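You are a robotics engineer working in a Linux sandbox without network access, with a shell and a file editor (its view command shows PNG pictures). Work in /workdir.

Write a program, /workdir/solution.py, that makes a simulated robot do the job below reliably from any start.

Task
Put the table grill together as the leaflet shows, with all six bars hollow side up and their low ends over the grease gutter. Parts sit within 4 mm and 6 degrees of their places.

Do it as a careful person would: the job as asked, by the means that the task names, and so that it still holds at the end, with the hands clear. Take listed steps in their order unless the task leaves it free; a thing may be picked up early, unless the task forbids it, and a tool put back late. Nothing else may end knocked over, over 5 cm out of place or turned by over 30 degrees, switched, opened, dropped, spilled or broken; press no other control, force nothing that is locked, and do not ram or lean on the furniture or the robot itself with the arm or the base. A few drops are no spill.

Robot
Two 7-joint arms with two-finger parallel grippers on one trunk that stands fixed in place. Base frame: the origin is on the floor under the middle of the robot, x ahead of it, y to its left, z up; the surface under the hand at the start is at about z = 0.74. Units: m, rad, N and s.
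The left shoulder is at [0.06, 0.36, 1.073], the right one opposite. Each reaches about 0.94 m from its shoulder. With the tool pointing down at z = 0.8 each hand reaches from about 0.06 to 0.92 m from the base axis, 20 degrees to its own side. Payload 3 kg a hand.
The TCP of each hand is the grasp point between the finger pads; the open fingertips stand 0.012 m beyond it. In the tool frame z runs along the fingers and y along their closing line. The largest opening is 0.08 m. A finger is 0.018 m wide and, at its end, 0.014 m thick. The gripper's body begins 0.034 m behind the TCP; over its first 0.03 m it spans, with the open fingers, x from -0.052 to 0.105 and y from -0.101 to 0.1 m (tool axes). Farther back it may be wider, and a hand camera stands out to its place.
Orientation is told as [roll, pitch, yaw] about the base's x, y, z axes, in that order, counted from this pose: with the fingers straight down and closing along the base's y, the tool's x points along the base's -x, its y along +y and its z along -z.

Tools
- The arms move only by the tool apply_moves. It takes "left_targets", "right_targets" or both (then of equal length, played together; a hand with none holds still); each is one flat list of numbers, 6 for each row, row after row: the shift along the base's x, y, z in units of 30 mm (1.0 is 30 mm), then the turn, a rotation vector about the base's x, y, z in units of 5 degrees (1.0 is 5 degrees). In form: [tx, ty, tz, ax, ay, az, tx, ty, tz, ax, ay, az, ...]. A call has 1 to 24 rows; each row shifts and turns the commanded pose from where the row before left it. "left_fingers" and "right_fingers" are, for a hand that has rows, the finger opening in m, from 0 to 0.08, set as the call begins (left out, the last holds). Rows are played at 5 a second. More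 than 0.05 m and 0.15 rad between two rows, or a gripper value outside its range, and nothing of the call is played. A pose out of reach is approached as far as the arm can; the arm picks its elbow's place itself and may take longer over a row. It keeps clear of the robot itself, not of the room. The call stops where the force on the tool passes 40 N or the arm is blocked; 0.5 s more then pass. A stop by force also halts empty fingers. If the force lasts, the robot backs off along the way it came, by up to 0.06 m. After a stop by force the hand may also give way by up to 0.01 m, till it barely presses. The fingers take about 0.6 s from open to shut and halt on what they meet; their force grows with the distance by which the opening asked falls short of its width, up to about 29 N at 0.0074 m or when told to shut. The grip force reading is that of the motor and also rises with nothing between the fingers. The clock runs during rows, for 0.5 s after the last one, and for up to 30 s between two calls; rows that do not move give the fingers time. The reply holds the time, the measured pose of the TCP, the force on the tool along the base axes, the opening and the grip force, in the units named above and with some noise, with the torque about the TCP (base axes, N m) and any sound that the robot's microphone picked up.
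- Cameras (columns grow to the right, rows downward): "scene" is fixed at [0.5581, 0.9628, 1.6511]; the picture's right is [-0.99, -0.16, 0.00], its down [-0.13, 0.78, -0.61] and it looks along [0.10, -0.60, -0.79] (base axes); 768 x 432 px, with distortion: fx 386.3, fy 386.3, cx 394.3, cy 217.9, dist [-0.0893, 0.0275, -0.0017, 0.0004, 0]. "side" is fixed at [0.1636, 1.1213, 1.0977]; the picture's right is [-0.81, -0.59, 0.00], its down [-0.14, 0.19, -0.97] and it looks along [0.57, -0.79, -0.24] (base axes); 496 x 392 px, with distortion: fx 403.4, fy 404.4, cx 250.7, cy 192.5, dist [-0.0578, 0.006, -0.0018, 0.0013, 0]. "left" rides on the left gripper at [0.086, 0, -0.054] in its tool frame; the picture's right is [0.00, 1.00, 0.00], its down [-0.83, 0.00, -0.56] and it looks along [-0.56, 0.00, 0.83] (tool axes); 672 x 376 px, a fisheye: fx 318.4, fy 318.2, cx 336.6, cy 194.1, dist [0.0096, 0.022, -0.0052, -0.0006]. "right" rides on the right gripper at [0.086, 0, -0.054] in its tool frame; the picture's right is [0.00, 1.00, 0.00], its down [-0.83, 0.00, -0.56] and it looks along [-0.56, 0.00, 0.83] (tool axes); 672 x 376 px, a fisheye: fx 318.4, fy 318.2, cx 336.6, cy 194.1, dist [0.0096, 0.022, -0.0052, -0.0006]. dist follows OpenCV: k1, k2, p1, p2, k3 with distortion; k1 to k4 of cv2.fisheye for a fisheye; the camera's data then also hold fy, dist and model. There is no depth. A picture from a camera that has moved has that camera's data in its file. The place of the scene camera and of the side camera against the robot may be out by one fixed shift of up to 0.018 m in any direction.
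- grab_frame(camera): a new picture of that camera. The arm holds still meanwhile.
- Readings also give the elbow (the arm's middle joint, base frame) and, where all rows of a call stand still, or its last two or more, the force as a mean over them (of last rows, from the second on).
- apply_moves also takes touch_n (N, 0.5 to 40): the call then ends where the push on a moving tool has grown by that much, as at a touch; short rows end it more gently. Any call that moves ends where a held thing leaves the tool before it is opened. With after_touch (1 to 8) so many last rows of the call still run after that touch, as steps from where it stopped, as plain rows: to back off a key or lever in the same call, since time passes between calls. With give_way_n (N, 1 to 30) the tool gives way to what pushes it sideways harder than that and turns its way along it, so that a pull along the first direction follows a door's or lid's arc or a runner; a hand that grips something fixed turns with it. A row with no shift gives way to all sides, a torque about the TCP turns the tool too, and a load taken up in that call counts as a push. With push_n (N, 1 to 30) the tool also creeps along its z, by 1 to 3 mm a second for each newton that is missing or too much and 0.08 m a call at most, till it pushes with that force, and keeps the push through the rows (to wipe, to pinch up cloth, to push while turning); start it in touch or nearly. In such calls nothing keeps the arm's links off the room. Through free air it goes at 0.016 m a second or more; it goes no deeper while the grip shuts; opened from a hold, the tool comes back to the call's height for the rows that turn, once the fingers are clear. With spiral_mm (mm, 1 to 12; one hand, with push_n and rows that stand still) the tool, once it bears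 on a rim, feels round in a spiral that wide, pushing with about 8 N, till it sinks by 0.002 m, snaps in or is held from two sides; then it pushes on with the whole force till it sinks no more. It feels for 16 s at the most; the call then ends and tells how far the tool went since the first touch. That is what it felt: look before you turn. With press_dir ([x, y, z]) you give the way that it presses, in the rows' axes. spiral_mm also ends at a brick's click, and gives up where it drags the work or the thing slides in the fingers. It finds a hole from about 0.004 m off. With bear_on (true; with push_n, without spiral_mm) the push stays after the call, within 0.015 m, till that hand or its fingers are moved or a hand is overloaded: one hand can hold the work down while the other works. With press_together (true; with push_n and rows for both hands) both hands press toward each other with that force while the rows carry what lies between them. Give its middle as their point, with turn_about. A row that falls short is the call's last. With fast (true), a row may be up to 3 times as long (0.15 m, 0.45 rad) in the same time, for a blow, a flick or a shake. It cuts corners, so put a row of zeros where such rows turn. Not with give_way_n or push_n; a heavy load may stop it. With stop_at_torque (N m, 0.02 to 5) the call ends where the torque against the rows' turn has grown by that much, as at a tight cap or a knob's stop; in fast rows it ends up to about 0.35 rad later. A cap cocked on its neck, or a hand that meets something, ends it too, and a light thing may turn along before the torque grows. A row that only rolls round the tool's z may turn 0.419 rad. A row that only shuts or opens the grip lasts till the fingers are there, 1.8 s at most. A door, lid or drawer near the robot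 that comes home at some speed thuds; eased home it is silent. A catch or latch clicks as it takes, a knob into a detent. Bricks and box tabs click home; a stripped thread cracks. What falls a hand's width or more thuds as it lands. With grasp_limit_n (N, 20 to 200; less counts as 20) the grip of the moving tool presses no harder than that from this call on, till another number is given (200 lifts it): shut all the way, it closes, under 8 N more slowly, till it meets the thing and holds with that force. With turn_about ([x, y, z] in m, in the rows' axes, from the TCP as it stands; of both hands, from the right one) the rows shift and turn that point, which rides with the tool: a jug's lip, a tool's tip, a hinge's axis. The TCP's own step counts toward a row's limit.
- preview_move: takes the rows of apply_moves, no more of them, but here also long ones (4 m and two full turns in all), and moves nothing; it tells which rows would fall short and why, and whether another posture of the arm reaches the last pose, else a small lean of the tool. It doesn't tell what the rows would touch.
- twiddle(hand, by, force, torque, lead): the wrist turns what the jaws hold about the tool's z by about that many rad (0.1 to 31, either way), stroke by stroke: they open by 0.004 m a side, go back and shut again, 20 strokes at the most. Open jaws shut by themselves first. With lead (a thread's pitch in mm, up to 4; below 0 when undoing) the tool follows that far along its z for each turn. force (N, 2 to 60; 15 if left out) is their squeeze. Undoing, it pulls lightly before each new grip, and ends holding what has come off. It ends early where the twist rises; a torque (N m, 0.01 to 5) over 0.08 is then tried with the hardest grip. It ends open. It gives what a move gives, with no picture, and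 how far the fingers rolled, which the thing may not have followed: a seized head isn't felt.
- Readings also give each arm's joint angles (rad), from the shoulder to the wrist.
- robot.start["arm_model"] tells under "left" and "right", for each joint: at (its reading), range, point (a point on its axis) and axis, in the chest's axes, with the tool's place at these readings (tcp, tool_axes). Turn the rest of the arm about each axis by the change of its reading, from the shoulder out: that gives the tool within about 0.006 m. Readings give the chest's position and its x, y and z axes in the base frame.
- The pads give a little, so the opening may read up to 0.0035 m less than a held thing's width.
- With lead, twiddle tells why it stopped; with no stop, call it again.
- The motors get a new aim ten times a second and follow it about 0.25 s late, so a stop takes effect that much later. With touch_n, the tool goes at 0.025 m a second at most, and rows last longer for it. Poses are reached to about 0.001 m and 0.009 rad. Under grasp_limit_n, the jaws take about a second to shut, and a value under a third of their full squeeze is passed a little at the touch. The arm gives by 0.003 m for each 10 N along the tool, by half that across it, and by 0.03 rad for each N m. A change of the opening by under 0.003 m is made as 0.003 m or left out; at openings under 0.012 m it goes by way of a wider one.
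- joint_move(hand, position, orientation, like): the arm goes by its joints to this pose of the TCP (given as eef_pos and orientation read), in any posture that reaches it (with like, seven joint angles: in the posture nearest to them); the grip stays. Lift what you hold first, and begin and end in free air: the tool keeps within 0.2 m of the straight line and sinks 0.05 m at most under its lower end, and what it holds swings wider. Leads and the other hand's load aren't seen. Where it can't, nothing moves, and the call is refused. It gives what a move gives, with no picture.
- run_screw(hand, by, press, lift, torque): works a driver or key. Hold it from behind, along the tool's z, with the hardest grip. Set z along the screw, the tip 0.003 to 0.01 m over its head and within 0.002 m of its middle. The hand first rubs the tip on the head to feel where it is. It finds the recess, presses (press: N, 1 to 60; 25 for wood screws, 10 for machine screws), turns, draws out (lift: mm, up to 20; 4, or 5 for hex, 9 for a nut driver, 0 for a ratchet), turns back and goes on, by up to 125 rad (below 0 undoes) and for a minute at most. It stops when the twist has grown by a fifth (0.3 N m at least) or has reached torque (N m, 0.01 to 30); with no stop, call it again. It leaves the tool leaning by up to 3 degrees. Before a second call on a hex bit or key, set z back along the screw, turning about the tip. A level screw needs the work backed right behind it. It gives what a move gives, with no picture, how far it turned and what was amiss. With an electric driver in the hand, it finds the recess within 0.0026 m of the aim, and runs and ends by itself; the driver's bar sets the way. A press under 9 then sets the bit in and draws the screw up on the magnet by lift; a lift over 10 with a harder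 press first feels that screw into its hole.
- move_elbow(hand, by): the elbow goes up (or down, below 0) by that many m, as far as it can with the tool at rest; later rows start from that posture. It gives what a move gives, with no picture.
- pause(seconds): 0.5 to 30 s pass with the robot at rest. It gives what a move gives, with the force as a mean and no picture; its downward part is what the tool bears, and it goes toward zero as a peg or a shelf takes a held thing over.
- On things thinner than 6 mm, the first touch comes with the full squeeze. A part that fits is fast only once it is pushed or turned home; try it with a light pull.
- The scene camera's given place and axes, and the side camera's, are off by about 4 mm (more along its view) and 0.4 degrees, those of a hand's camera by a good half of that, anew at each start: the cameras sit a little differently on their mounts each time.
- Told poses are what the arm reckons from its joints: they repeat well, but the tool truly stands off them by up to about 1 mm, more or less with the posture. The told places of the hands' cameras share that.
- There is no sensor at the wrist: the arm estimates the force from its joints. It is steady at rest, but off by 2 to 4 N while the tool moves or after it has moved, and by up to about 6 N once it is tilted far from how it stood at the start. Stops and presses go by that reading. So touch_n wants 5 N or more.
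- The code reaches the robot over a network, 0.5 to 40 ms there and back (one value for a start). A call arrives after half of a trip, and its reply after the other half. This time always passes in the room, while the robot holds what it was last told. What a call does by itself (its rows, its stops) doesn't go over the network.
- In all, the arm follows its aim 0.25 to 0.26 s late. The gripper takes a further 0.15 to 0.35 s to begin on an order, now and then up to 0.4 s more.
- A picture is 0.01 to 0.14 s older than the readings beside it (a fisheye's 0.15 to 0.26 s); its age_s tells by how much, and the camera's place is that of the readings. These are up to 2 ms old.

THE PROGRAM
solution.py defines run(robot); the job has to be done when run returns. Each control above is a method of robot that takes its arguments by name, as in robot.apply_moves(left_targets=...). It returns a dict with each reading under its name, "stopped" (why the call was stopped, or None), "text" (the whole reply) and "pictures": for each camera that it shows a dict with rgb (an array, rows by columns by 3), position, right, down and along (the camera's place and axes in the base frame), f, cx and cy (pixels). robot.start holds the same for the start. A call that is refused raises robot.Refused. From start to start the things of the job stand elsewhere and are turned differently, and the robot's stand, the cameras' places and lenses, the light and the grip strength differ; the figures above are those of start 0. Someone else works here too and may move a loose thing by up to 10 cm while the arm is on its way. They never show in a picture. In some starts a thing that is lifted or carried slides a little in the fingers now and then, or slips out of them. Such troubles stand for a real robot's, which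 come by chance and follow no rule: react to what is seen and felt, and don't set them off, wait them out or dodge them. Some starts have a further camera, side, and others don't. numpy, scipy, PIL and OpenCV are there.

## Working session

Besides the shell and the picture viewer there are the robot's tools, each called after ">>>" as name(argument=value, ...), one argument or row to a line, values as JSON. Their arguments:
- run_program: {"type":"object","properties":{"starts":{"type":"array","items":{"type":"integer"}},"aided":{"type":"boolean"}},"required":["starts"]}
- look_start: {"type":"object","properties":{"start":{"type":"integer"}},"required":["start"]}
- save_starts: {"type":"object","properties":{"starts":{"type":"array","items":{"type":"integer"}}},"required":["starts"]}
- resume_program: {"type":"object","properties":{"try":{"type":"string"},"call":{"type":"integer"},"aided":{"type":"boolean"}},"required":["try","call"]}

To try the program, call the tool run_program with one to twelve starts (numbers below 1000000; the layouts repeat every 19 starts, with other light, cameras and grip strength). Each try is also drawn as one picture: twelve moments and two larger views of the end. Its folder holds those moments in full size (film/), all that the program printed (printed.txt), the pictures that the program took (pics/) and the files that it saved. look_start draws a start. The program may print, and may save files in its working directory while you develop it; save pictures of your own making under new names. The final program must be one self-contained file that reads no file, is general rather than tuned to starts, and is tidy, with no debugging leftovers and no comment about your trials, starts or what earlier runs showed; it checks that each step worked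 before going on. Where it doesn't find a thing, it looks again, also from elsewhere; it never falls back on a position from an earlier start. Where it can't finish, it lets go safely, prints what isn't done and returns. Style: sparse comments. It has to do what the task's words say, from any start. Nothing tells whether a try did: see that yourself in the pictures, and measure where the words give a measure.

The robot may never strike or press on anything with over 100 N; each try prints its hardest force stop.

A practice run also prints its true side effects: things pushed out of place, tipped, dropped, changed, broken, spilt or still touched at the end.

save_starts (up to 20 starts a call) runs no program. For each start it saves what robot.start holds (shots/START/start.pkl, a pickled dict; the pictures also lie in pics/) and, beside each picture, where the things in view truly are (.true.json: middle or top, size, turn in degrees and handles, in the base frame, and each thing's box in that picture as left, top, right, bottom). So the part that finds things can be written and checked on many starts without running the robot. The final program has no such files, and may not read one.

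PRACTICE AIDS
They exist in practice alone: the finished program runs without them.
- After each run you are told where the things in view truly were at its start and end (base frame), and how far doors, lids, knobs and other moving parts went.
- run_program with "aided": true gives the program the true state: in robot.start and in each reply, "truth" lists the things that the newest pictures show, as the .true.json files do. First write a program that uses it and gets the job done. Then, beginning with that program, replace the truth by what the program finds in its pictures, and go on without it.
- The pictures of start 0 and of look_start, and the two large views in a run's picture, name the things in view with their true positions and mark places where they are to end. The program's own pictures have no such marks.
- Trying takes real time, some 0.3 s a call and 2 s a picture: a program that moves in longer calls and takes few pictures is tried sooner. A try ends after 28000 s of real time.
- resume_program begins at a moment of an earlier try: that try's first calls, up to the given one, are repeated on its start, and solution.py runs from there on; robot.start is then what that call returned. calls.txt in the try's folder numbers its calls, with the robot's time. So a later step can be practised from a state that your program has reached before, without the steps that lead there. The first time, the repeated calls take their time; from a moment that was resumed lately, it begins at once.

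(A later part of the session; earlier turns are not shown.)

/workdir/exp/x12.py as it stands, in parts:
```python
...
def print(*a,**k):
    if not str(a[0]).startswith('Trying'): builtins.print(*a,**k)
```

>>> run_program(
  starts=[201,202,203,204,205,206,207,208,209,210,211,212],
)

```text
start 201: the program ran to its end; ended at 488 s after 255 calls; force stops 0; side effects: none; picture: runs/037_start201/film.png
truly, at the start (base frame, m): table brazier middle [0.737, 0.09, 0.789], turned -90.0 degrees; coal pan middle [0.755, 0.532, 0.754], turned 10.0 degrees; grease gutter middle [0.578, 0.156, 0.75], turned -101.0 degrees; notched rail middle [0.723, 0.372, 0.771], turned -5.0 degrees; notched rail middle [0.719, 0.322, 0.771], turned -5.0 degrees; grill bar middle [0.826, -0.196, 0.769], turned -123.0 degrees; grill bar middle [0.804, -0.229, 0.769], turned -123.0 degrees; grill bar middle [0.782, -0.263, 0.769], turned -123.0 degrees; grill bar middle [0.76, -0.296, 0.769], turned -123.0 degrees; grill bar middle [0.738, -0.33, 0.769], turned -123.0 degrees; grill bar middle [0.716, -0.363, 0.769], turned -123.0 degrees; notched block middle [0.771, -0.28, 0.754], turned -123.0 degrees; slotted block middle [0.721, 0.347, 0.752], turned -95.0 degrees
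truly, at the end (base frame, m): table brazier middle [0.737, 0.09, 0.789], turned -90.0 degrees; coal pan middle [0.754, 0.091, 0.778], turned -90.0 degrees; grease gutter middle [0.656, 0.089, 0.808], turned -90.0 degrees; notched rail middle [0.814, 0.09, 0.831], turned -90.0 degrees; notched rail middle [0.695, 0.09, 0.823], turned -90.0 degrees; grill bar middle [0.743, 0.0, 0.846], turned -90.0 degrees; grill bar middle [0.742, 0.036, 0.846], turned -90.0 degrees; grill bar middle [0.741, 0.072, 0.846], turned -90.0 degrees; grill bar middle [0.742, 0.108, 0.846], turned -90.0 degrees; grill bar middle [0.741, 0.144, 0.846], turned -90.0 degrees; grill bar middle [0.742, 0.18, 0.846], turned -90.0 degrees
Trying again: the coal pan has left the fingers.
The grill is put together.

start 202: the program ran to its end; ended at 516 s after 268 calls; force stops 0; side effects: none; picture: runs/037_start202/film.png
truly, at the start (base frame, m): table brazier middle [0.803, 0.229, 0.789], turned -93.0 degrees; coal pan middle [0.846, 0.674, 0.754], turned 50.0 degrees; grease gutter middle [0.574, -0.094, 0.75], turned -85.0 degrees; notched rail middle [0.674, 0.48, 0.771], turned 2.0 degrees; notched rail middle [0.675, 0.43, 0.771], turned 2.0 degrees; grill bar middle [0.721, 0.017, 0.769], turned -86.0 degrees; grill bar middle [0.723, -0.023, 0.769], turned -86.0 degrees; grill bar middle [0.726, -0.062, 0.769], turned -86.0 degrees; grill bar middle [0.729, -0.102, 0.769], turned -86.0 degrees; grill bar middle [0.731, -0.142, 0.769], turned -86.0 degrees; grill bar middle [0.734, -0.182, 0.769], turned -86.0 degrees; notched block middle [0.727, -0.082, 0.754], turned -86.0 degrees; slotted block middle [0.674, 0.455, 0.752], turned -88.0 degrees
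truly, at the end (base frame, m): table brazier middle [0.744, 0.247, 0.789], turned -92.0 degrees; coal pan middle [0.762, 0.246, 0.778], turned 87.0 degrees; grease gutter middle [0.663, 0.249, 0.808], turned -92.0 degrees; notched rail middle [0.702, 0.248, 0.823], turned -92.0 degrees; notched rail middle [0.822, 0.244, 0.831], turned -93.0 degrees; grill bar middle [0.75, 0.264, 0.846], turned -92.0 degrees; grill bar middle [0.747, 0.192, 0.846], turned -92.0 degrees; grill bar middle [0.748, 0.228, 0.846], turned -92.0 degrees; grill bar middle [0.75, 0.3, 0.846], turned -92.0 degrees; grill bar middle [0.753, 0.336, 0.846], turned -92.0 degrees; grill bar middle [0.746, 0.157, 0.846], turned -92.0 degrees; slotted block middle [0.674, 0.455, 0.752], turned -88.0 degrees
The grill is put together.

start 203: the program ran to its end; ended at 487 s after 251 calls; force stops 0; side effects: none; picture: runs/037_start203/film.png
truly, at the start (base frame, m): table brazier middle [0.818, 0.103, 0.789], turned -87.0 degrees; coal pan middle [0.717, 0.582, 0.754], turned 70.0 degrees; grease gutter middle [0.569, 0.17, 0.75], turned -92.0 degrees; notched rail middle [0.781, 0.374, 0.771], turned 9.0 degrees; notched rail middle [0.789, 0.325, 0.771], turned 9.0 degrees; grill bar middle [0.62, -0.106, 0.769], turned -78.0 degrees; grill bar middle [0.628, -0.145, 0.769], turned -78.0 degrees; grill bar middle [0.636, -0.185, 0.769], turned -78.0 degrees; grill bar middle [0.644, -0.224, 0.769], turned -78.0 degrees; grill bar middle [0.652, -0.263, 0.769], turned -78.0 degrees; grill bar middle [0.66, -0.302, 0.769], turned -78.0 degrees; notched block middle [0.64, -0.204, 0.754], turned -78.0 degrees; slotted block middle [0.785, 0.349, 0.752], turned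 -81.0 degrees
truly, at the end (base frame, m): table brazier middle [0.739, 0.086, 0.789], turned -86.0 degrees; coal pan middle [0.757, 0.087, 0.778], turned 94.0 degrees; grease gutter middle [0.658, 0.081, 0.808], turned -86.0 degrees; notched rail middle [0.817, 0.092, 0.831], turned -86.0 degrees; notched rail middle [0.697, 0.084, 0.823], turned -86.0 degrees; grill bar middle [0.738, 0.177, 0.846], turned -86.0 degrees; grill bar middle [0.74, 0.141, 0.846], turned -86.0 degrees; grill bar middle [0.75, -0.003, 0.846], turned -86.0 degrees; grill bar middle [0.745, 0.069, 0.846], turned -86.0 degrees; grill bar middle [0.748, 0.033, 0.846], turned -86.0 degrees; grill bar middle [0.743, 0.105, 0.846], turned -86.0 degrees
The grill is put together.

start 204: the program ran to its end; ended at 476 s after 244 calls; force stops 0; side effects: none; picture: runs/037_start204/film.png
truly, at the start (base frame, m): table brazier middle [0.743, 0.167, 0.789], turned -95.0 degrees; coal pan middle [0.788, 0.637, 0.754], turned 116.0 degrees; grease gutter middle [0.569, 0.191, 0.75], turned -93.0 degrees; notched rail middle [0.69, 0.423, 0.771], turned 2.0 degrees; notched rail middle [0.691, 0.373, 0.771], turned 2.0 degrees; grill bar middle [0.701, -0.059, 0.769], turned -112.0 degrees; grill bar middle [0.687, -0.096, 0.769], turned -112.0 degrees; grill bar middle [0.672, -0.133, 0.769], turned -112.0 degrees; grill bar middle [0.657, -0.171, 0.769], turned -112.0 degrees; grill bar middle [0.642, -0.208, 0.769], turned -112.0 degrees; grill bar middle [0.628, -0.245, 0.769], turned -112.0 degrees; notched block middle [0.664, -0.152, 0.754], turned -112.0 degrees; slotted block middle [0.691, 0.398, 0.752], turned -88.0 degrees
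truly, at the end (base frame, m): table brazier middle [0.743, 0.167, 0.789], turned -95.0 degrees; coal pan middle [0.761, 0.166, 0.778], turned 85.0 degrees; grease gutter middle [0.663, 0.175, 0.808], turned -95.0 degrees; notched rail middle [0.701, 0.171, 0.823], turned -95.0 degrees; notched rail middle [0.821, 0.161, 0.831], turned -95.0 degrees; grill bar middle [0.74, 0.078, 0.846], turned 85.0 degrees; grill bar middle [0.747, 0.149, 0.846], turned -95.0 degrees; grill bar middle [0.751, 0.185, 0.846], turned -95.0 degrees; grill bar middle [0.753, 0.221, 0.846], turned -95.0 degrees; grill bar middle [0.756, 0.257, 0.846], turned -95.0 degrees; grill bar middle [0.744, 0.113, 0.846], turned -95.0 degrees; slotted block middle [0.691, 0.397, 0.752], turned -88.0 degrees
The grill is put together.

start 205: the program ran to its end; ended at 500 s after 255 calls; force stops 0; side effects: none; picture: runs/037_start205/film.png
truly, at the start (base frame, m): table brazier middle [0.768, 0.149, 0.789], turned -179.0 degrees; coal pan middle [0.715, 0.683, 0.754], turned -110.0 degrees; grease gutter middle [0.665, 0.321, 0.75], turned -168.0 degrees; notched rail middle [0.666, 0.49, 0.771], turned 1.0 degrees; notched rail middle [0.667, 0.44, 0.771], turned 1.0 degrees; grill bar middle [0.731, -0.021, 0.769], turned -71.0 degrees; grill bar middle [0.744, -0.059, 0.769], turned -71.0 degrees; grill bar middle [0.757, -0.096, 0.769], turned -71.0 degrees; grill bar middle [0.77, -0.134, 0.769], turned -71.0 degrees; grill bar middle [0.783, -0.172, 0.769], turned -71.0 degrees; grill bar middle [0.796, -0.21, 0.769], turned -71.0 degrees; notched block middle [0.763, -0.115, 0.754], turned -71.0 degrees; slotted block middle [0.667, 0.465, 0.752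], turned -89.0 degrees
truly, at the end (base frame, m): table brazier middle [0.768, 0.149, 0.789], turned -179.0 degrees; coal pan middle [0.768, 0.131, 0.778], turned -179.0 degrees; grease gutter middle [0.767, 0.23, 0.808], turned -179.0 degrees; notched rail middle [0.767, 0.191, 0.823], turned 1.0 degrees; notched rail middle [0.77, 0.071, 0.831], turned 1.0 degrees; grill bar middle [0.822, 0.144, 0.846], turned -179.0 degrees; grill bar middle [0.75, 0.143, 0.846], turned -179.0 degrees; grill bar middle [0.786, 0.144, 0.846], turned -179.0 degrees; grill bar middle [0.858, 0.146, 0.846], turned -179.0 degrees; grill bar middle [0.678, 0.142, 0.846], turned 1.0 degrees; grill bar middle [0.714, 0.141, 0.846], turned 1.0 degrees; slotted block middle [0.665, 0.467, 0.752], turned -88.0 degrees
Trying again: the rail has left the fingers.
The grill is put together.

start 206: the program ran to its end; ended at 530 s after 272 calls; force stops 0; side effects: none; picture: runs/037_start206/film.png
truly, at the start (base frame, m): table brazier middle [0.809, 0.235, 0.789], turned -87.0 degrees; coal pan middle [0.776, 0.673, 0.754], turned -128.0 degrees; grease gutter middle [0.628, 0.2, 0.75], turned 113.0 degrees; notched rail middle [0.756, 0.506, 0.771], turned -6.0 degrees; notched rail middle [0.751, 0.456, 0.771], turned -6.0 degrees; grill bar middle [0.694, 0.019, 0.769], turned -90.0 degrees; grill bar middle [0.694, -0.021, 0.769], turned -90.0 degrees; grill bar middle [0.694, -0.061, 0.769], turned -90.0 degrees; grill bar middle [0.694, -0.101, 0.769], turned -90.0 degrees; grill bar middle [0.694, -0.141, 0.769], turned -90.0 degrees; grill bar middle [0.694, -0.181, 0.769], turned -90.0 degrees; notched block middle [0.694, -0.081, 0.754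], turned -90.0 degrees; slotted block middle [0.754, 0.481, 0.752], turned -96.0 degrees
truly, at the end (base frame, m): table brazier middle [0.609, 0.254, 0.789], turned -88.0 degrees; coal pan middle [0.626, 0.256, 0.778], turned -88.0 degrees; grease gutter middle [0.527, 0.25, 0.808], turned 93.0 degrees; notched rail middle [0.567, 0.253, 0.823], turned -88.0 degrees; notched rail middle [0.686, 0.258, 0.831], turned -88.0 degrees; grill bar middle [0.615, 0.237, 0.846], turned -87.0 degrees; grill bar middle [0.611, 0.309, 0.846], turned -87.0 degrees; grill bar middle [0.613, 0.273, 0.846], turned -87.0 degrees; grill bar middle [0.609, 0.345, 0.846], turned -87.0 degrees; grill bar middle [0.616, 0.201, 0.846], turned -87.0 degrees; grill bar middle [0.618, 0.165, 0.846], turned -87.0 degrees
The grill is put together.

start 207: the program ran to its end; ended at 540 s after 276 calls; force stops 0; side effects: none; picture: runs/037_start207/film.png
truly, at the start (base frame, m): table brazier middle [0.769, 0.052, 0.789], turned -92.0 degrees; coal pan middle [0.765, 0.523, 0.754], turned 100.0 degrees; grease gutter middle [0.581, 0.12, 0.75], turned 95.0 degrees; notched rail middle [0.803, 0.313, 0.771], turned 3.0 degrees; notched rail middle [0.805, 0.263, 0.771], turned 3.0 degrees; grill bar middle [0.758, -0.184, 0.769], turned -98.0 degrees; grill bar middle [0.753, -0.224, 0.769], turned -98.0 degrees; grill bar middle [0.747, -0.263, 0.769], turned -98.0 degrees; grill bar middle [0.742, -0.303, 0.769], turned -98.0 degrees; grill bar middle [0.737, -0.343, 0.769], turned -98.0 degrees; grill bar middle [0.731, -0.382, 0.769], turned -98.0 degrees; slotted block middle [0.804, 0.288, 0.752], turned -87.0 degrees; notched block middle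 [0.745, -0.283, 0.754], turned -98.0 degrees
truly, at the end (base frame, m): table brazier middle [0.671, 0.05, 0.789], turned -92.0 degrees; coal pan middle [0.688, 0.05, 0.778], turned 88.0 degrees; grease gutter middle [0.589, 0.053, 0.808], turned 88.0 degrees; notched rail middle [0.628, 0.052, 0.823], turned -92.0 degrees; notched rail middle [0.748, 0.046, 0.831], turned -93.0 degrees; grill bar middle [0.675, 0.031, 0.846], turned 87.0 degrees; grill bar middle [0.676, 0.067, 0.846], turned -93.0 degrees; grill bar middle [0.678, 0.103, 0.846], turned -93.0 degrees; grill bar middle [0.674, -0.005, 0.846], turned -93.0 degrees; grill bar middle [0.679, 0.139, 0.846], turned -93.0 degrees; grill bar middle [0.672, -0.041, 0.846], turned -93.0 degrees
The grill is put together.

start 208: the program ran to its end; ended at 525 s after 271 calls; force stops 0; side effects: none; picture: runs/037_start208/film.png
truly, at the start (base frame, m): table brazier middle [0.813, 0.073, 0.789], turned -102.0 degrees; coal pan middle [0.852, 0.469, 0.754], turned 21.0 degrees; grease gutter middle [0.639, 0.054, 0.75], turned 83.0 degrees; notched rail middle [0.74, 0.34, 0.771], turned 0.0 degrees; notched rail middle [0.74, 0.29, 0.771], turned 0.0 degrees; grill bar middle [0.806, -0.187, 0.769], turned -116.0 degrees; grill bar middle [0.789, -0.223, 0.769], turned -116.0 degrees; grill bar middle [0.771, -0.259, 0.769], turned -116.0 degrees; grill bar middle [0.753, -0.295, 0.769], turned -116.0 degrees; grill bar middle [0.736, -0.331, 0.769], turned -116.0 degrees; grill bar middle [0.718, -0.366, 0.769], turned -116.0 degrees; notched block middle [0.762, -0.277, 0.754], turned -116.0 degrees; slotted block middle [0.74, 0.315, 0.752], turned -90.0 degrees
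truly, at the end (base frame, m): table brazier middle [0.674, 0.042, 0.789], turned -101.0 degrees; coal pan middle [0.692, 0.04, 0.778], turned 79.0 degrees; grease gutter middle [0.594, 0.057, 0.808], turned 79.0 degrees; notched rail middle [0.75, 0.028, 0.831], turned -101.0 degrees; notched rail middle [0.633, 0.051, 0.823], turned -101.0 degrees; grill bar middle [0.668, -0.011, 0.846], turned -101.0 degrees; grill bar middle [0.689, 0.095, 0.846], turned -101.0 degrees; grill bar middle [0.682, 0.06, 0.846], turned -101.0 degrees; grill bar middle [0.695, 0.13, 0.846], turned -101.0 degrees; grill bar middle [0.676, 0.024, 0.846], turned -101.0 degrees; grill bar middle [0.661, -0.046, 0.846], turned -101.0 degrees
The grill is put together.

start 209: the program ran to its end; ended at 465 s after 245 calls; force stops 0; side effects: none; picture: runs/037_start209/film.png
truly, at the start (base frame, m): table brazier middle [0.767, 0.216, 0.789], turned -84.0 degrees; coal pan middle [0.732, 0.678, 0.754], turned 143.0 degrees; grease gutter middle [0.57, 0.243, 0.75], turned -99.0 degrees; notched rail middle [0.802, 0.503, 0.771], turned 9.0 degrees; notched rail middle [0.81, 0.454, 0.771], turned 9.0 degrees; grill bar middle [0.696, -0.001, 0.769], turned -88.0 degrees; grill bar middle [0.697, -0.041, 0.769], turned -88.0 degrees; grill bar middle [0.698, -0.081, 0.769], turned -88.0 degrees; grill bar middle [0.699, -0.121, 0.769], turned -88.0 degrees; grill bar middle [0.701, -0.161, 0.769], turned -88.0 degrees; grill bar middle [0.702, -0.201, 0.769], turned -88.0 degrees; notched block middle [0.699, -0.101, 0.754], turned -88.0 degrees; slotted block middle [0.806, 0.478, 0.752], turned -81.0 degrees
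truly, at the end (base frame, m): table brazier middle [0.767, 0.216, 0.789], turned -84.0 degrees; coal pan middle [0.785, 0.219, 0.778], turned 96.0 degrees; grease gutter middle [0.687, 0.208, 0.808], turned 96.0 degrees; notched rail middle [0.845, 0.225, 0.831], turned -84.0 degrees; notched rail middle [0.726, 0.213, 0.823], turned -84.0 degrees; grill bar middle [0.771, 0.235, 0.846], turned -84.0 degrees; grill bar middle [0.774, 0.199, 0.846], turned -84.0 degrees; grill bar middle [0.778, 0.164, 0.846], turned -84.0 degrees; grill bar middle [0.766, 0.271, 0.846], turned -84.0 degrees; grill bar middle [0.762, 0.307, 0.846], turned -84.0 degrees; grill bar middle [0.78, 0.128, 0.846], turned -84.0 degrees
The grill is put together.

start 210: the program ran to its end; ended at 588 s after 295 calls; force stops 0; side effects: none; picture: runs/037_start210/film.png
truly, at the start (base frame, m): table brazier middle [0.752, 0.23, 0.789], turned -174.0 degrees; coal pan middle [0.796, 0.633, 0.754], turned -105.0 degrees; grease gutter middle [0.732, 0.046, 0.75], turned -179.0 degrees; notched rail middle [0.737, 0.452, 0.771], turned 1.0 degrees; notched rail middle [0.738, 0.402, 0.771], turned 1.0 degrees; grill bar middle [0.83, -0.066, 0.769], turned -88.0 degrees; grill bar middle [0.831, -0.106, 0.769], turned -88.0 degrees; grill bar middle [0.832, -0.146, 0.769], turned -88.0 degrees; grill bar middle [0.833, -0.186, 0.769], turned -88.0 degrees; grill bar middle [0.834, -0.226, 0.769], turned -88.0 degrees; grill bar middle [0.836, -0.266, 0.769], turned -88.0 degrees; notched block middle [0.833, -0.166, 0.754], turned -88.0 degrees
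truly, at the end (base frame, m): table brazier middle [0.687, 0.155, 0.789], turned -167.0 degrees; coal pan middle [0.691, 0.137, 0.778], turned -167.0 degrees; grease gutter middle [0.669, 0.234, 0.808], turned -167.0 degrees; notched rail middle [0.677, 0.195, 0.823], turned 13.0 degrees; notched rail middle [0.705, 0.078, 0.831], turned 13.0 degrees; grill bar middle [0.775, 0.17, 0.846], turned -167.0 degrees; grill bar middle [0.74, 0.162, 0.846], turned -167.0 degrees; grill bar middle [0.671, 0.145, 0.846], turned 13.0 degrees; grill bar middle [0.635, 0.136, 0.846], turned 13.0 degrees; grill bar middle [0.6, 0.128, 0.846], turned 13.0 degrees; grill bar middle [0.705, 0.154, 0.846], turned 13.0 degrees
Trying again: the brazier is no longer where it was.
The grill is put together.

start 211: the program ran to its end; ended at 515 s after 259 calls; force stops 0; side effects: none; picture: runs/037_start211/film.png
truly, at the start (base frame, m): table brazier middle [0.748, 0.165, 0.789], turned -93.0 degrees; coal pan middle [0.729, 0.659, 0.754], turned 50.0 degrees; grease gutter middle [0.603, -0.017, 0.75], turned 88.0 degrees; notched rail middle [0.811, 0.451, 0.771], turned 11.0 degrees; notched rail middle [0.82, 0.402, 0.771], turned 11.0 degrees; grill bar middle [0.765, -0.034, 0.769], turned -88.0 degrees; grill bar middle [0.766, -0.074, 0.769], turned -88.0 degrees; grill bar middle [0.768, -0.114, 0.769], turned -88.0 degrees; grill bar middle [0.769, -0.154, 0.769], turned -88.0 degrees; grill bar middle [0.77, -0.194, 0.769], turned -88.0 degrees; grill bar middle [0.771, -0.234, 0.769], turned -88.0 degrees; notched block middle [0.768, -0.134, 0.754], turned -88.0 degrees; slotted block middle [0.816, 0.426, 0.752], turned -79.0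 degrees
truly, at the end (base frame, m): table brazier middle [0.708, 0.2, 0.789], turned -94.0 degrees; coal pan middle [0.726, 0.199, 0.778], turned -93.0 degrees; grease gutter middle [0.628, 0.205, 0.808], turned 86.0 degrees; notched rail middle [0.786, 0.195, 0.831], turned -94.0 degrees; notched rail middle [0.666, 0.203, 0.823], turned -94.0 degrees; grill bar middle [0.715, 0.218, 0.846], turned -94.0 degrees; grill bar middle [0.717, 0.253, 0.846], turned -94.0 degrees; grill bar middle [0.718, 0.289, 0.846], turned -94.0 degrees; grill bar middle [0.707, 0.11, 0.846], turned -94.0 degrees; grill bar middle [0.709, 0.146, 0.846], turned -94.0 degrees; grill bar middle [0.712, 0.182, 0.846], turned -94.0 degrees
The grill is put together.

start 212: the program ran to its end; ended at 579 s after 287 calls; force stops 0; side effects: none; picture: runs/037_start212/film.png
truly, at the start (base frame, m): table brazier middle [0.75, 0.168, 0.789], turned -92.0 degrees; coal pan middle [0.723, 0.635, 0.754], turned 68.0 degrees; grease gutter middle [0.592, 0.066, 0.75], turned -100.0 degrees; notched rail middle [0.805, 0.444, 0.771], turned -2.0 degrees; notched rail middle [0.803, 0.394, 0.771], turned -2.0 degrees; grill bar middle [0.84, -0.076, 0.769], turned -120.0 degrees; grill bar middle [0.82, -0.111, 0.769], turned -120.0 degrees; grill bar middle [0.8, -0.146, 0.769], turned -120.0 degrees; grill bar middle [0.78, -0.181, 0.769], turned -120.0 degrees; grill bar middle [0.761, -0.215, 0.769], turned -120.0 degrees; grill bar middle [0.741, -0.25, 0.769], turned -120.0 degrees
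truly, at the end (base frame, m): table brazier middle [0.652, 0.151, 0.789], turned -92.0 degrees; coal pan middle [0.669, 0.151, 0.778], turned 88.0 degrees; grease gutter middle [0.57, 0.155, 0.808], turned -92.0 degrees; notched rail middle [0.729, 0.15, 0.831], turned -92.0 degrees; notched rail middle [0.61, 0.153, 0.823], turned -92.0 degrees; grill bar middle [0.66, 0.242, 0.846], turned -92.0 degrees; grill bar middle [0.658, 0.206, 0.846], turned -92.0 degrees; grill bar middle [0.657, 0.17, 0.846], turned -92.0 degrees; grill bar middle [0.656, 0.134, 0.846], turned -92.0 degrees; grill bar middle [0.655, 0.098, 0.846], turned -92.0 degrees; grill bar middle [0.654, 0.062, 0.846], turned -92.0 degrees
Trying again: the gutter is no longer where it was.
Trying again: the gutter has left the fingers.
The grill is put together.
```

```bash
cd /workdir && cmp solution.py dev/final_v1.py && cmp solution.py runs/037_start212/solution.py && echo same && ls runs | tail -14 && cat > dev/grade2.py <<'P'
"""grade2.py FILE: lines 'start: brazier x y yaw | pan x y z yaw | gutter ... | rails ... | bars ...' in mm, degrees"""
import sys,numpy as np
for line in open(sys.argv[1]):
    if not line.strip(): continue
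    s,rest=line.split(':');G=[np.array(g.split(),float) for g in rest.split('|')]
    b=G[0];pan,gut,rails,bars=(g.reshape(-1,4) for g in G[1:])
    # the yaw is told to 1 degree only: take the value within that rounding which the rails and bars agree with
    def errs(yaw):
        a=np.radians(yaw);R=np.array([[np.cos(a),np.sin(a)],[-np.sin(a),np.cos(a)]])
        loc=lambda t:np.r_[R@(t[:2]-b[:2])-[0,18],t[2]]
        E={'pan':[loc(pan[0])-[0,0,778]],'gut':[loc(gut[0])-[0,-99.5,808]],'rail':[loc(t)-([0,60,831] if loc(t)[1]>0 else [0,-60,823]) for t in rails]}
        E['bar']=[v-[x,-12,846] for v,x in zip(sorted((loc(t) for t in bars),key=lambda v:v[0]),np.linspace(-90,90,6))]
        return E
    worst=lambda E:max(np.linalg.norm(e) for v in E.values() for e in v)
    E=errs(b[2]);W=[worst(errs(b[2]+d)) for d in np.linspace(-.5,.5,11)]
    yaws=np.r_[pan[:,3],gut[:,3],rails[:,3],bars[:,3]];dy=np.abs((yaws-b[2]+90)%180-90).max()
    print(s,'n',len(rails),len(bars),'worst %.1f mm (%.1f-%.1f)'%(worst(E),min(W),max(W)),'yaw %.0f'%dy,{k:round(float(max(np.linalg.norm(e) for e in v)),1) for k,v in E.items()})
P
cat > dev/end037.txt <<'P'
200: 704 207 81 | 686 209 778 -99 | 784 193 808 -99 | 627 220 831 -99 746 200 823 -99 | 707 261 846 -99 713 297 846 -99 695 190 846 -99 701 226 846 -99 690 155 846 -99 685 119 846 -99
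201: 737 90 -90 | 754 91 778 -90 | 656 89 808 -90 | 814 90 831 -90 695 90 823 -90 | 743 0 846 -90 742 36 846 -90 741 72 846 -90 742 108 846 -90 741 144 846 -90 742 180 846 -90
202: 744 247 -92 | 762 246 778 87 | 663 249 808 -92 | 702 248 823 -92 822 244 831 -93 | 750 264 846 -92 747 192 846 -92 748 228 846 -92 750 300 846 -92 753 336 846 -92 746 157 846 -92
203: 739 86 -86 | 757 87 778 94 | 658 81 808 -86 | 817 92 831 -86 697 84 823 -86 | 738 177 846 -86 740 141 846 -86 750 -3 846 -86 745 69 846 -86 748 33 846 -86 743 105 846 -86
204: 743 167 -95 | 761 166 778 85 | 663 175 808 -95 | 701 171 823 -95 821 161 831 -95 | 740 78 846 85 747 149 846 -95 751 185 846 -95 753 221 846 -95 756 257 846 -95 744 113 846 -95
205: 768 149 -179 | 768 131 778 -179 | 767 230 808 -179 | 767 191 823 1 770 71 831 1 | 822 144 846 -179 750 143 846 -179 786 144 846 -179 858 146 846 -179 678 142 846 1 714 141 846 1
206: 609 254 -88 | 626 256 778 -88 | 527 250 808 93 | 567 253 823 -88 686 258 831 -88 | 615 237 846 -87 611 309 846 -87 613 273 846 -87 609 345 846 -87 616 201 846 -87 618 165 846 -87
207: 671 50 -92 | 688 50 778 88 | 589 53 808 88 | 628 52 823 -92 748 46 831 -93 | 675 31 846 87 676 67 846 -93 678 103 846 -93 674 -5 846 -93 679 139 846 -93 672 -41 846 -93
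208: 674 42 -101 | 692 40 778 79 | 594 57 808 79 | 750 28 831 -101 633 51 823 -101 | 668 -11 846 -101 689 95 846 -101 682 60 846 -101 695 130 846 -101 676 24 846 -101 661 -46 846 -101
209: 767 216 -84 | 785 219 778 96 | 687 208 808 96 | 845 225 831 -84 726 213 823 -84 | 771 235 846 -84 774 199 846 -84 778 164 846 -84 766 271 846 -84 762 307 846 -84 780 128 846 -84
210: 687 155 -167 | 691 137 778 -167 | 669 234 808 -167 | 677 195 823 13 705 78 831 13 | 775 170 846 -167 740 162 846 -167 671 145 846 13 635 136 846 13 600 128 846 13 705 154 846 13
211: 708 200 -94 | 726 199 778 -93 | 628 205 808 86 | 786 195 831 -94 666 203 823 -94 | 715 218 846 -94 717 253 846 -94 718 289 846 -94 707 110 846 -94 709 146 846 -94 712 182 846 -94
212: 652 151 -92 | 669 151 778 88 | 570 155 808 -92 | 729 150 831 -92 610 153 823 -92 | 660 242 846 -92 658 206 846 -92 657 170 846 -92 656 134 846 -92 655 98 846 -92 654 62 846 -92
P
python3 dev/grade2.py dev/end037.txt
```

```text
same
035_start160
036_start200
037_start201
037_start202
037_start203
037_start204
037_start205
037_start206
037_start207
037_start208
037_start209
037_start210
037_start211
037_start212
200 n 2 6 worst 1.3 mm (1.2-2.0) yaw 0 {'pan': 0.8, 'gut': 1.3, 'rail': 0.8, 'bar': 1.0}
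201 n 2 6 worst 2.0 mm (2.0-2.5) yaw 0 {'pan': 1.4, 'gut': 1.1, 'rail': 1.0, 'bar': 2.0}
202 n 2 6 worst 2.0 mm (1.7-2.4) yaw 1 {'pan': 0.4, 'gut': 1.0, 'rail': 0.5, 'bar': 2.0}
203 n 2 6 worst 1.4 mm (1.4-2.1) yaw 0 {'pan': 0.3, 'gut': 0.7, 'rail': 0.9, 'bar': 1.4}
204 n 2 6 worst 1.6 mm (1.5-2.3) yaw 0 {'pan': 0.6, 'gut': 1.5, 'rail': 0.9, 'bar': 1.6}
205 n 2 6 worst 1.4 mm (1.1-2.2) yaw 0 {'pan': 0.3, 'gut': 0.6, 'rail': 0.6, 'bar': 1.4}
206 n 2 6 worst 3.0 mm (2.2-3.7) yaw 1 {'pan': 1.7, 'gut': 1.3, 'rail': 1.6, 'bar': 3.0}
207 n 2 6 worst 2.0 mm (1.8-2.8) yaw 1 {'pan': 1.2, 'gut': 0.6, 'rail': 1.6, 'bar': 2.0}
208 n 2 6 worst 2.3 mm (2.3-3.0) yaw 0 {'pan': 1.5, 'gut': 0.6, 'rail': 1.0, 'bar': 2.3}
209 n 2 6 worst 2.5 mm (2.2-3.2) yaw 0 {'pan': 1.1, 'gut': 1.2, 'rail': 1.6, 'bar': 2.5}
210 n 2 6 worst 1.2 mm (1.1-1.8) yaw 0 {'pan': 0.5, 'gut': 0.5, 'rail': 1.1, 'bar': 1.2}
211 n 2 6 worst 2.3 mm (1.7-3.1) yaw 1 {'pan': 0.3, 'gut': 1.5, 'rail': 0.5, 'bar': 2.3}
212 n 2 6 worst 2.3 mm (1.9-2.7) yaw 0 {'pan': 1.2, 'gut': 1.3, 'rail': 2.0, 'bar': 2.3}
```

```bash
cd /workdir && python3 - <<'P'
import glob,cv2,numpy as np
ims=[]
for d in sorted(glob.glob('runs/037_start*')):
    f=sorted(glob.glob(d+'/pics/*.png'))
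    im=cv2.imread(f[-1]);im=(255*(im/255.)**0.6).astype(np.uint8)
    im=cv2.resize(im[20:356,90:582],(492,336))
    cv2.putText(im,d[-3:],(8,26),0,0.9,(0,255,255),2);ims.append(im)
cv2.imwrite('dev/ends037.png',np.vstack([np.hstack(ims[i:i+3]) for i in range(0,12,3)]))
P
```

```text
(no output)
```

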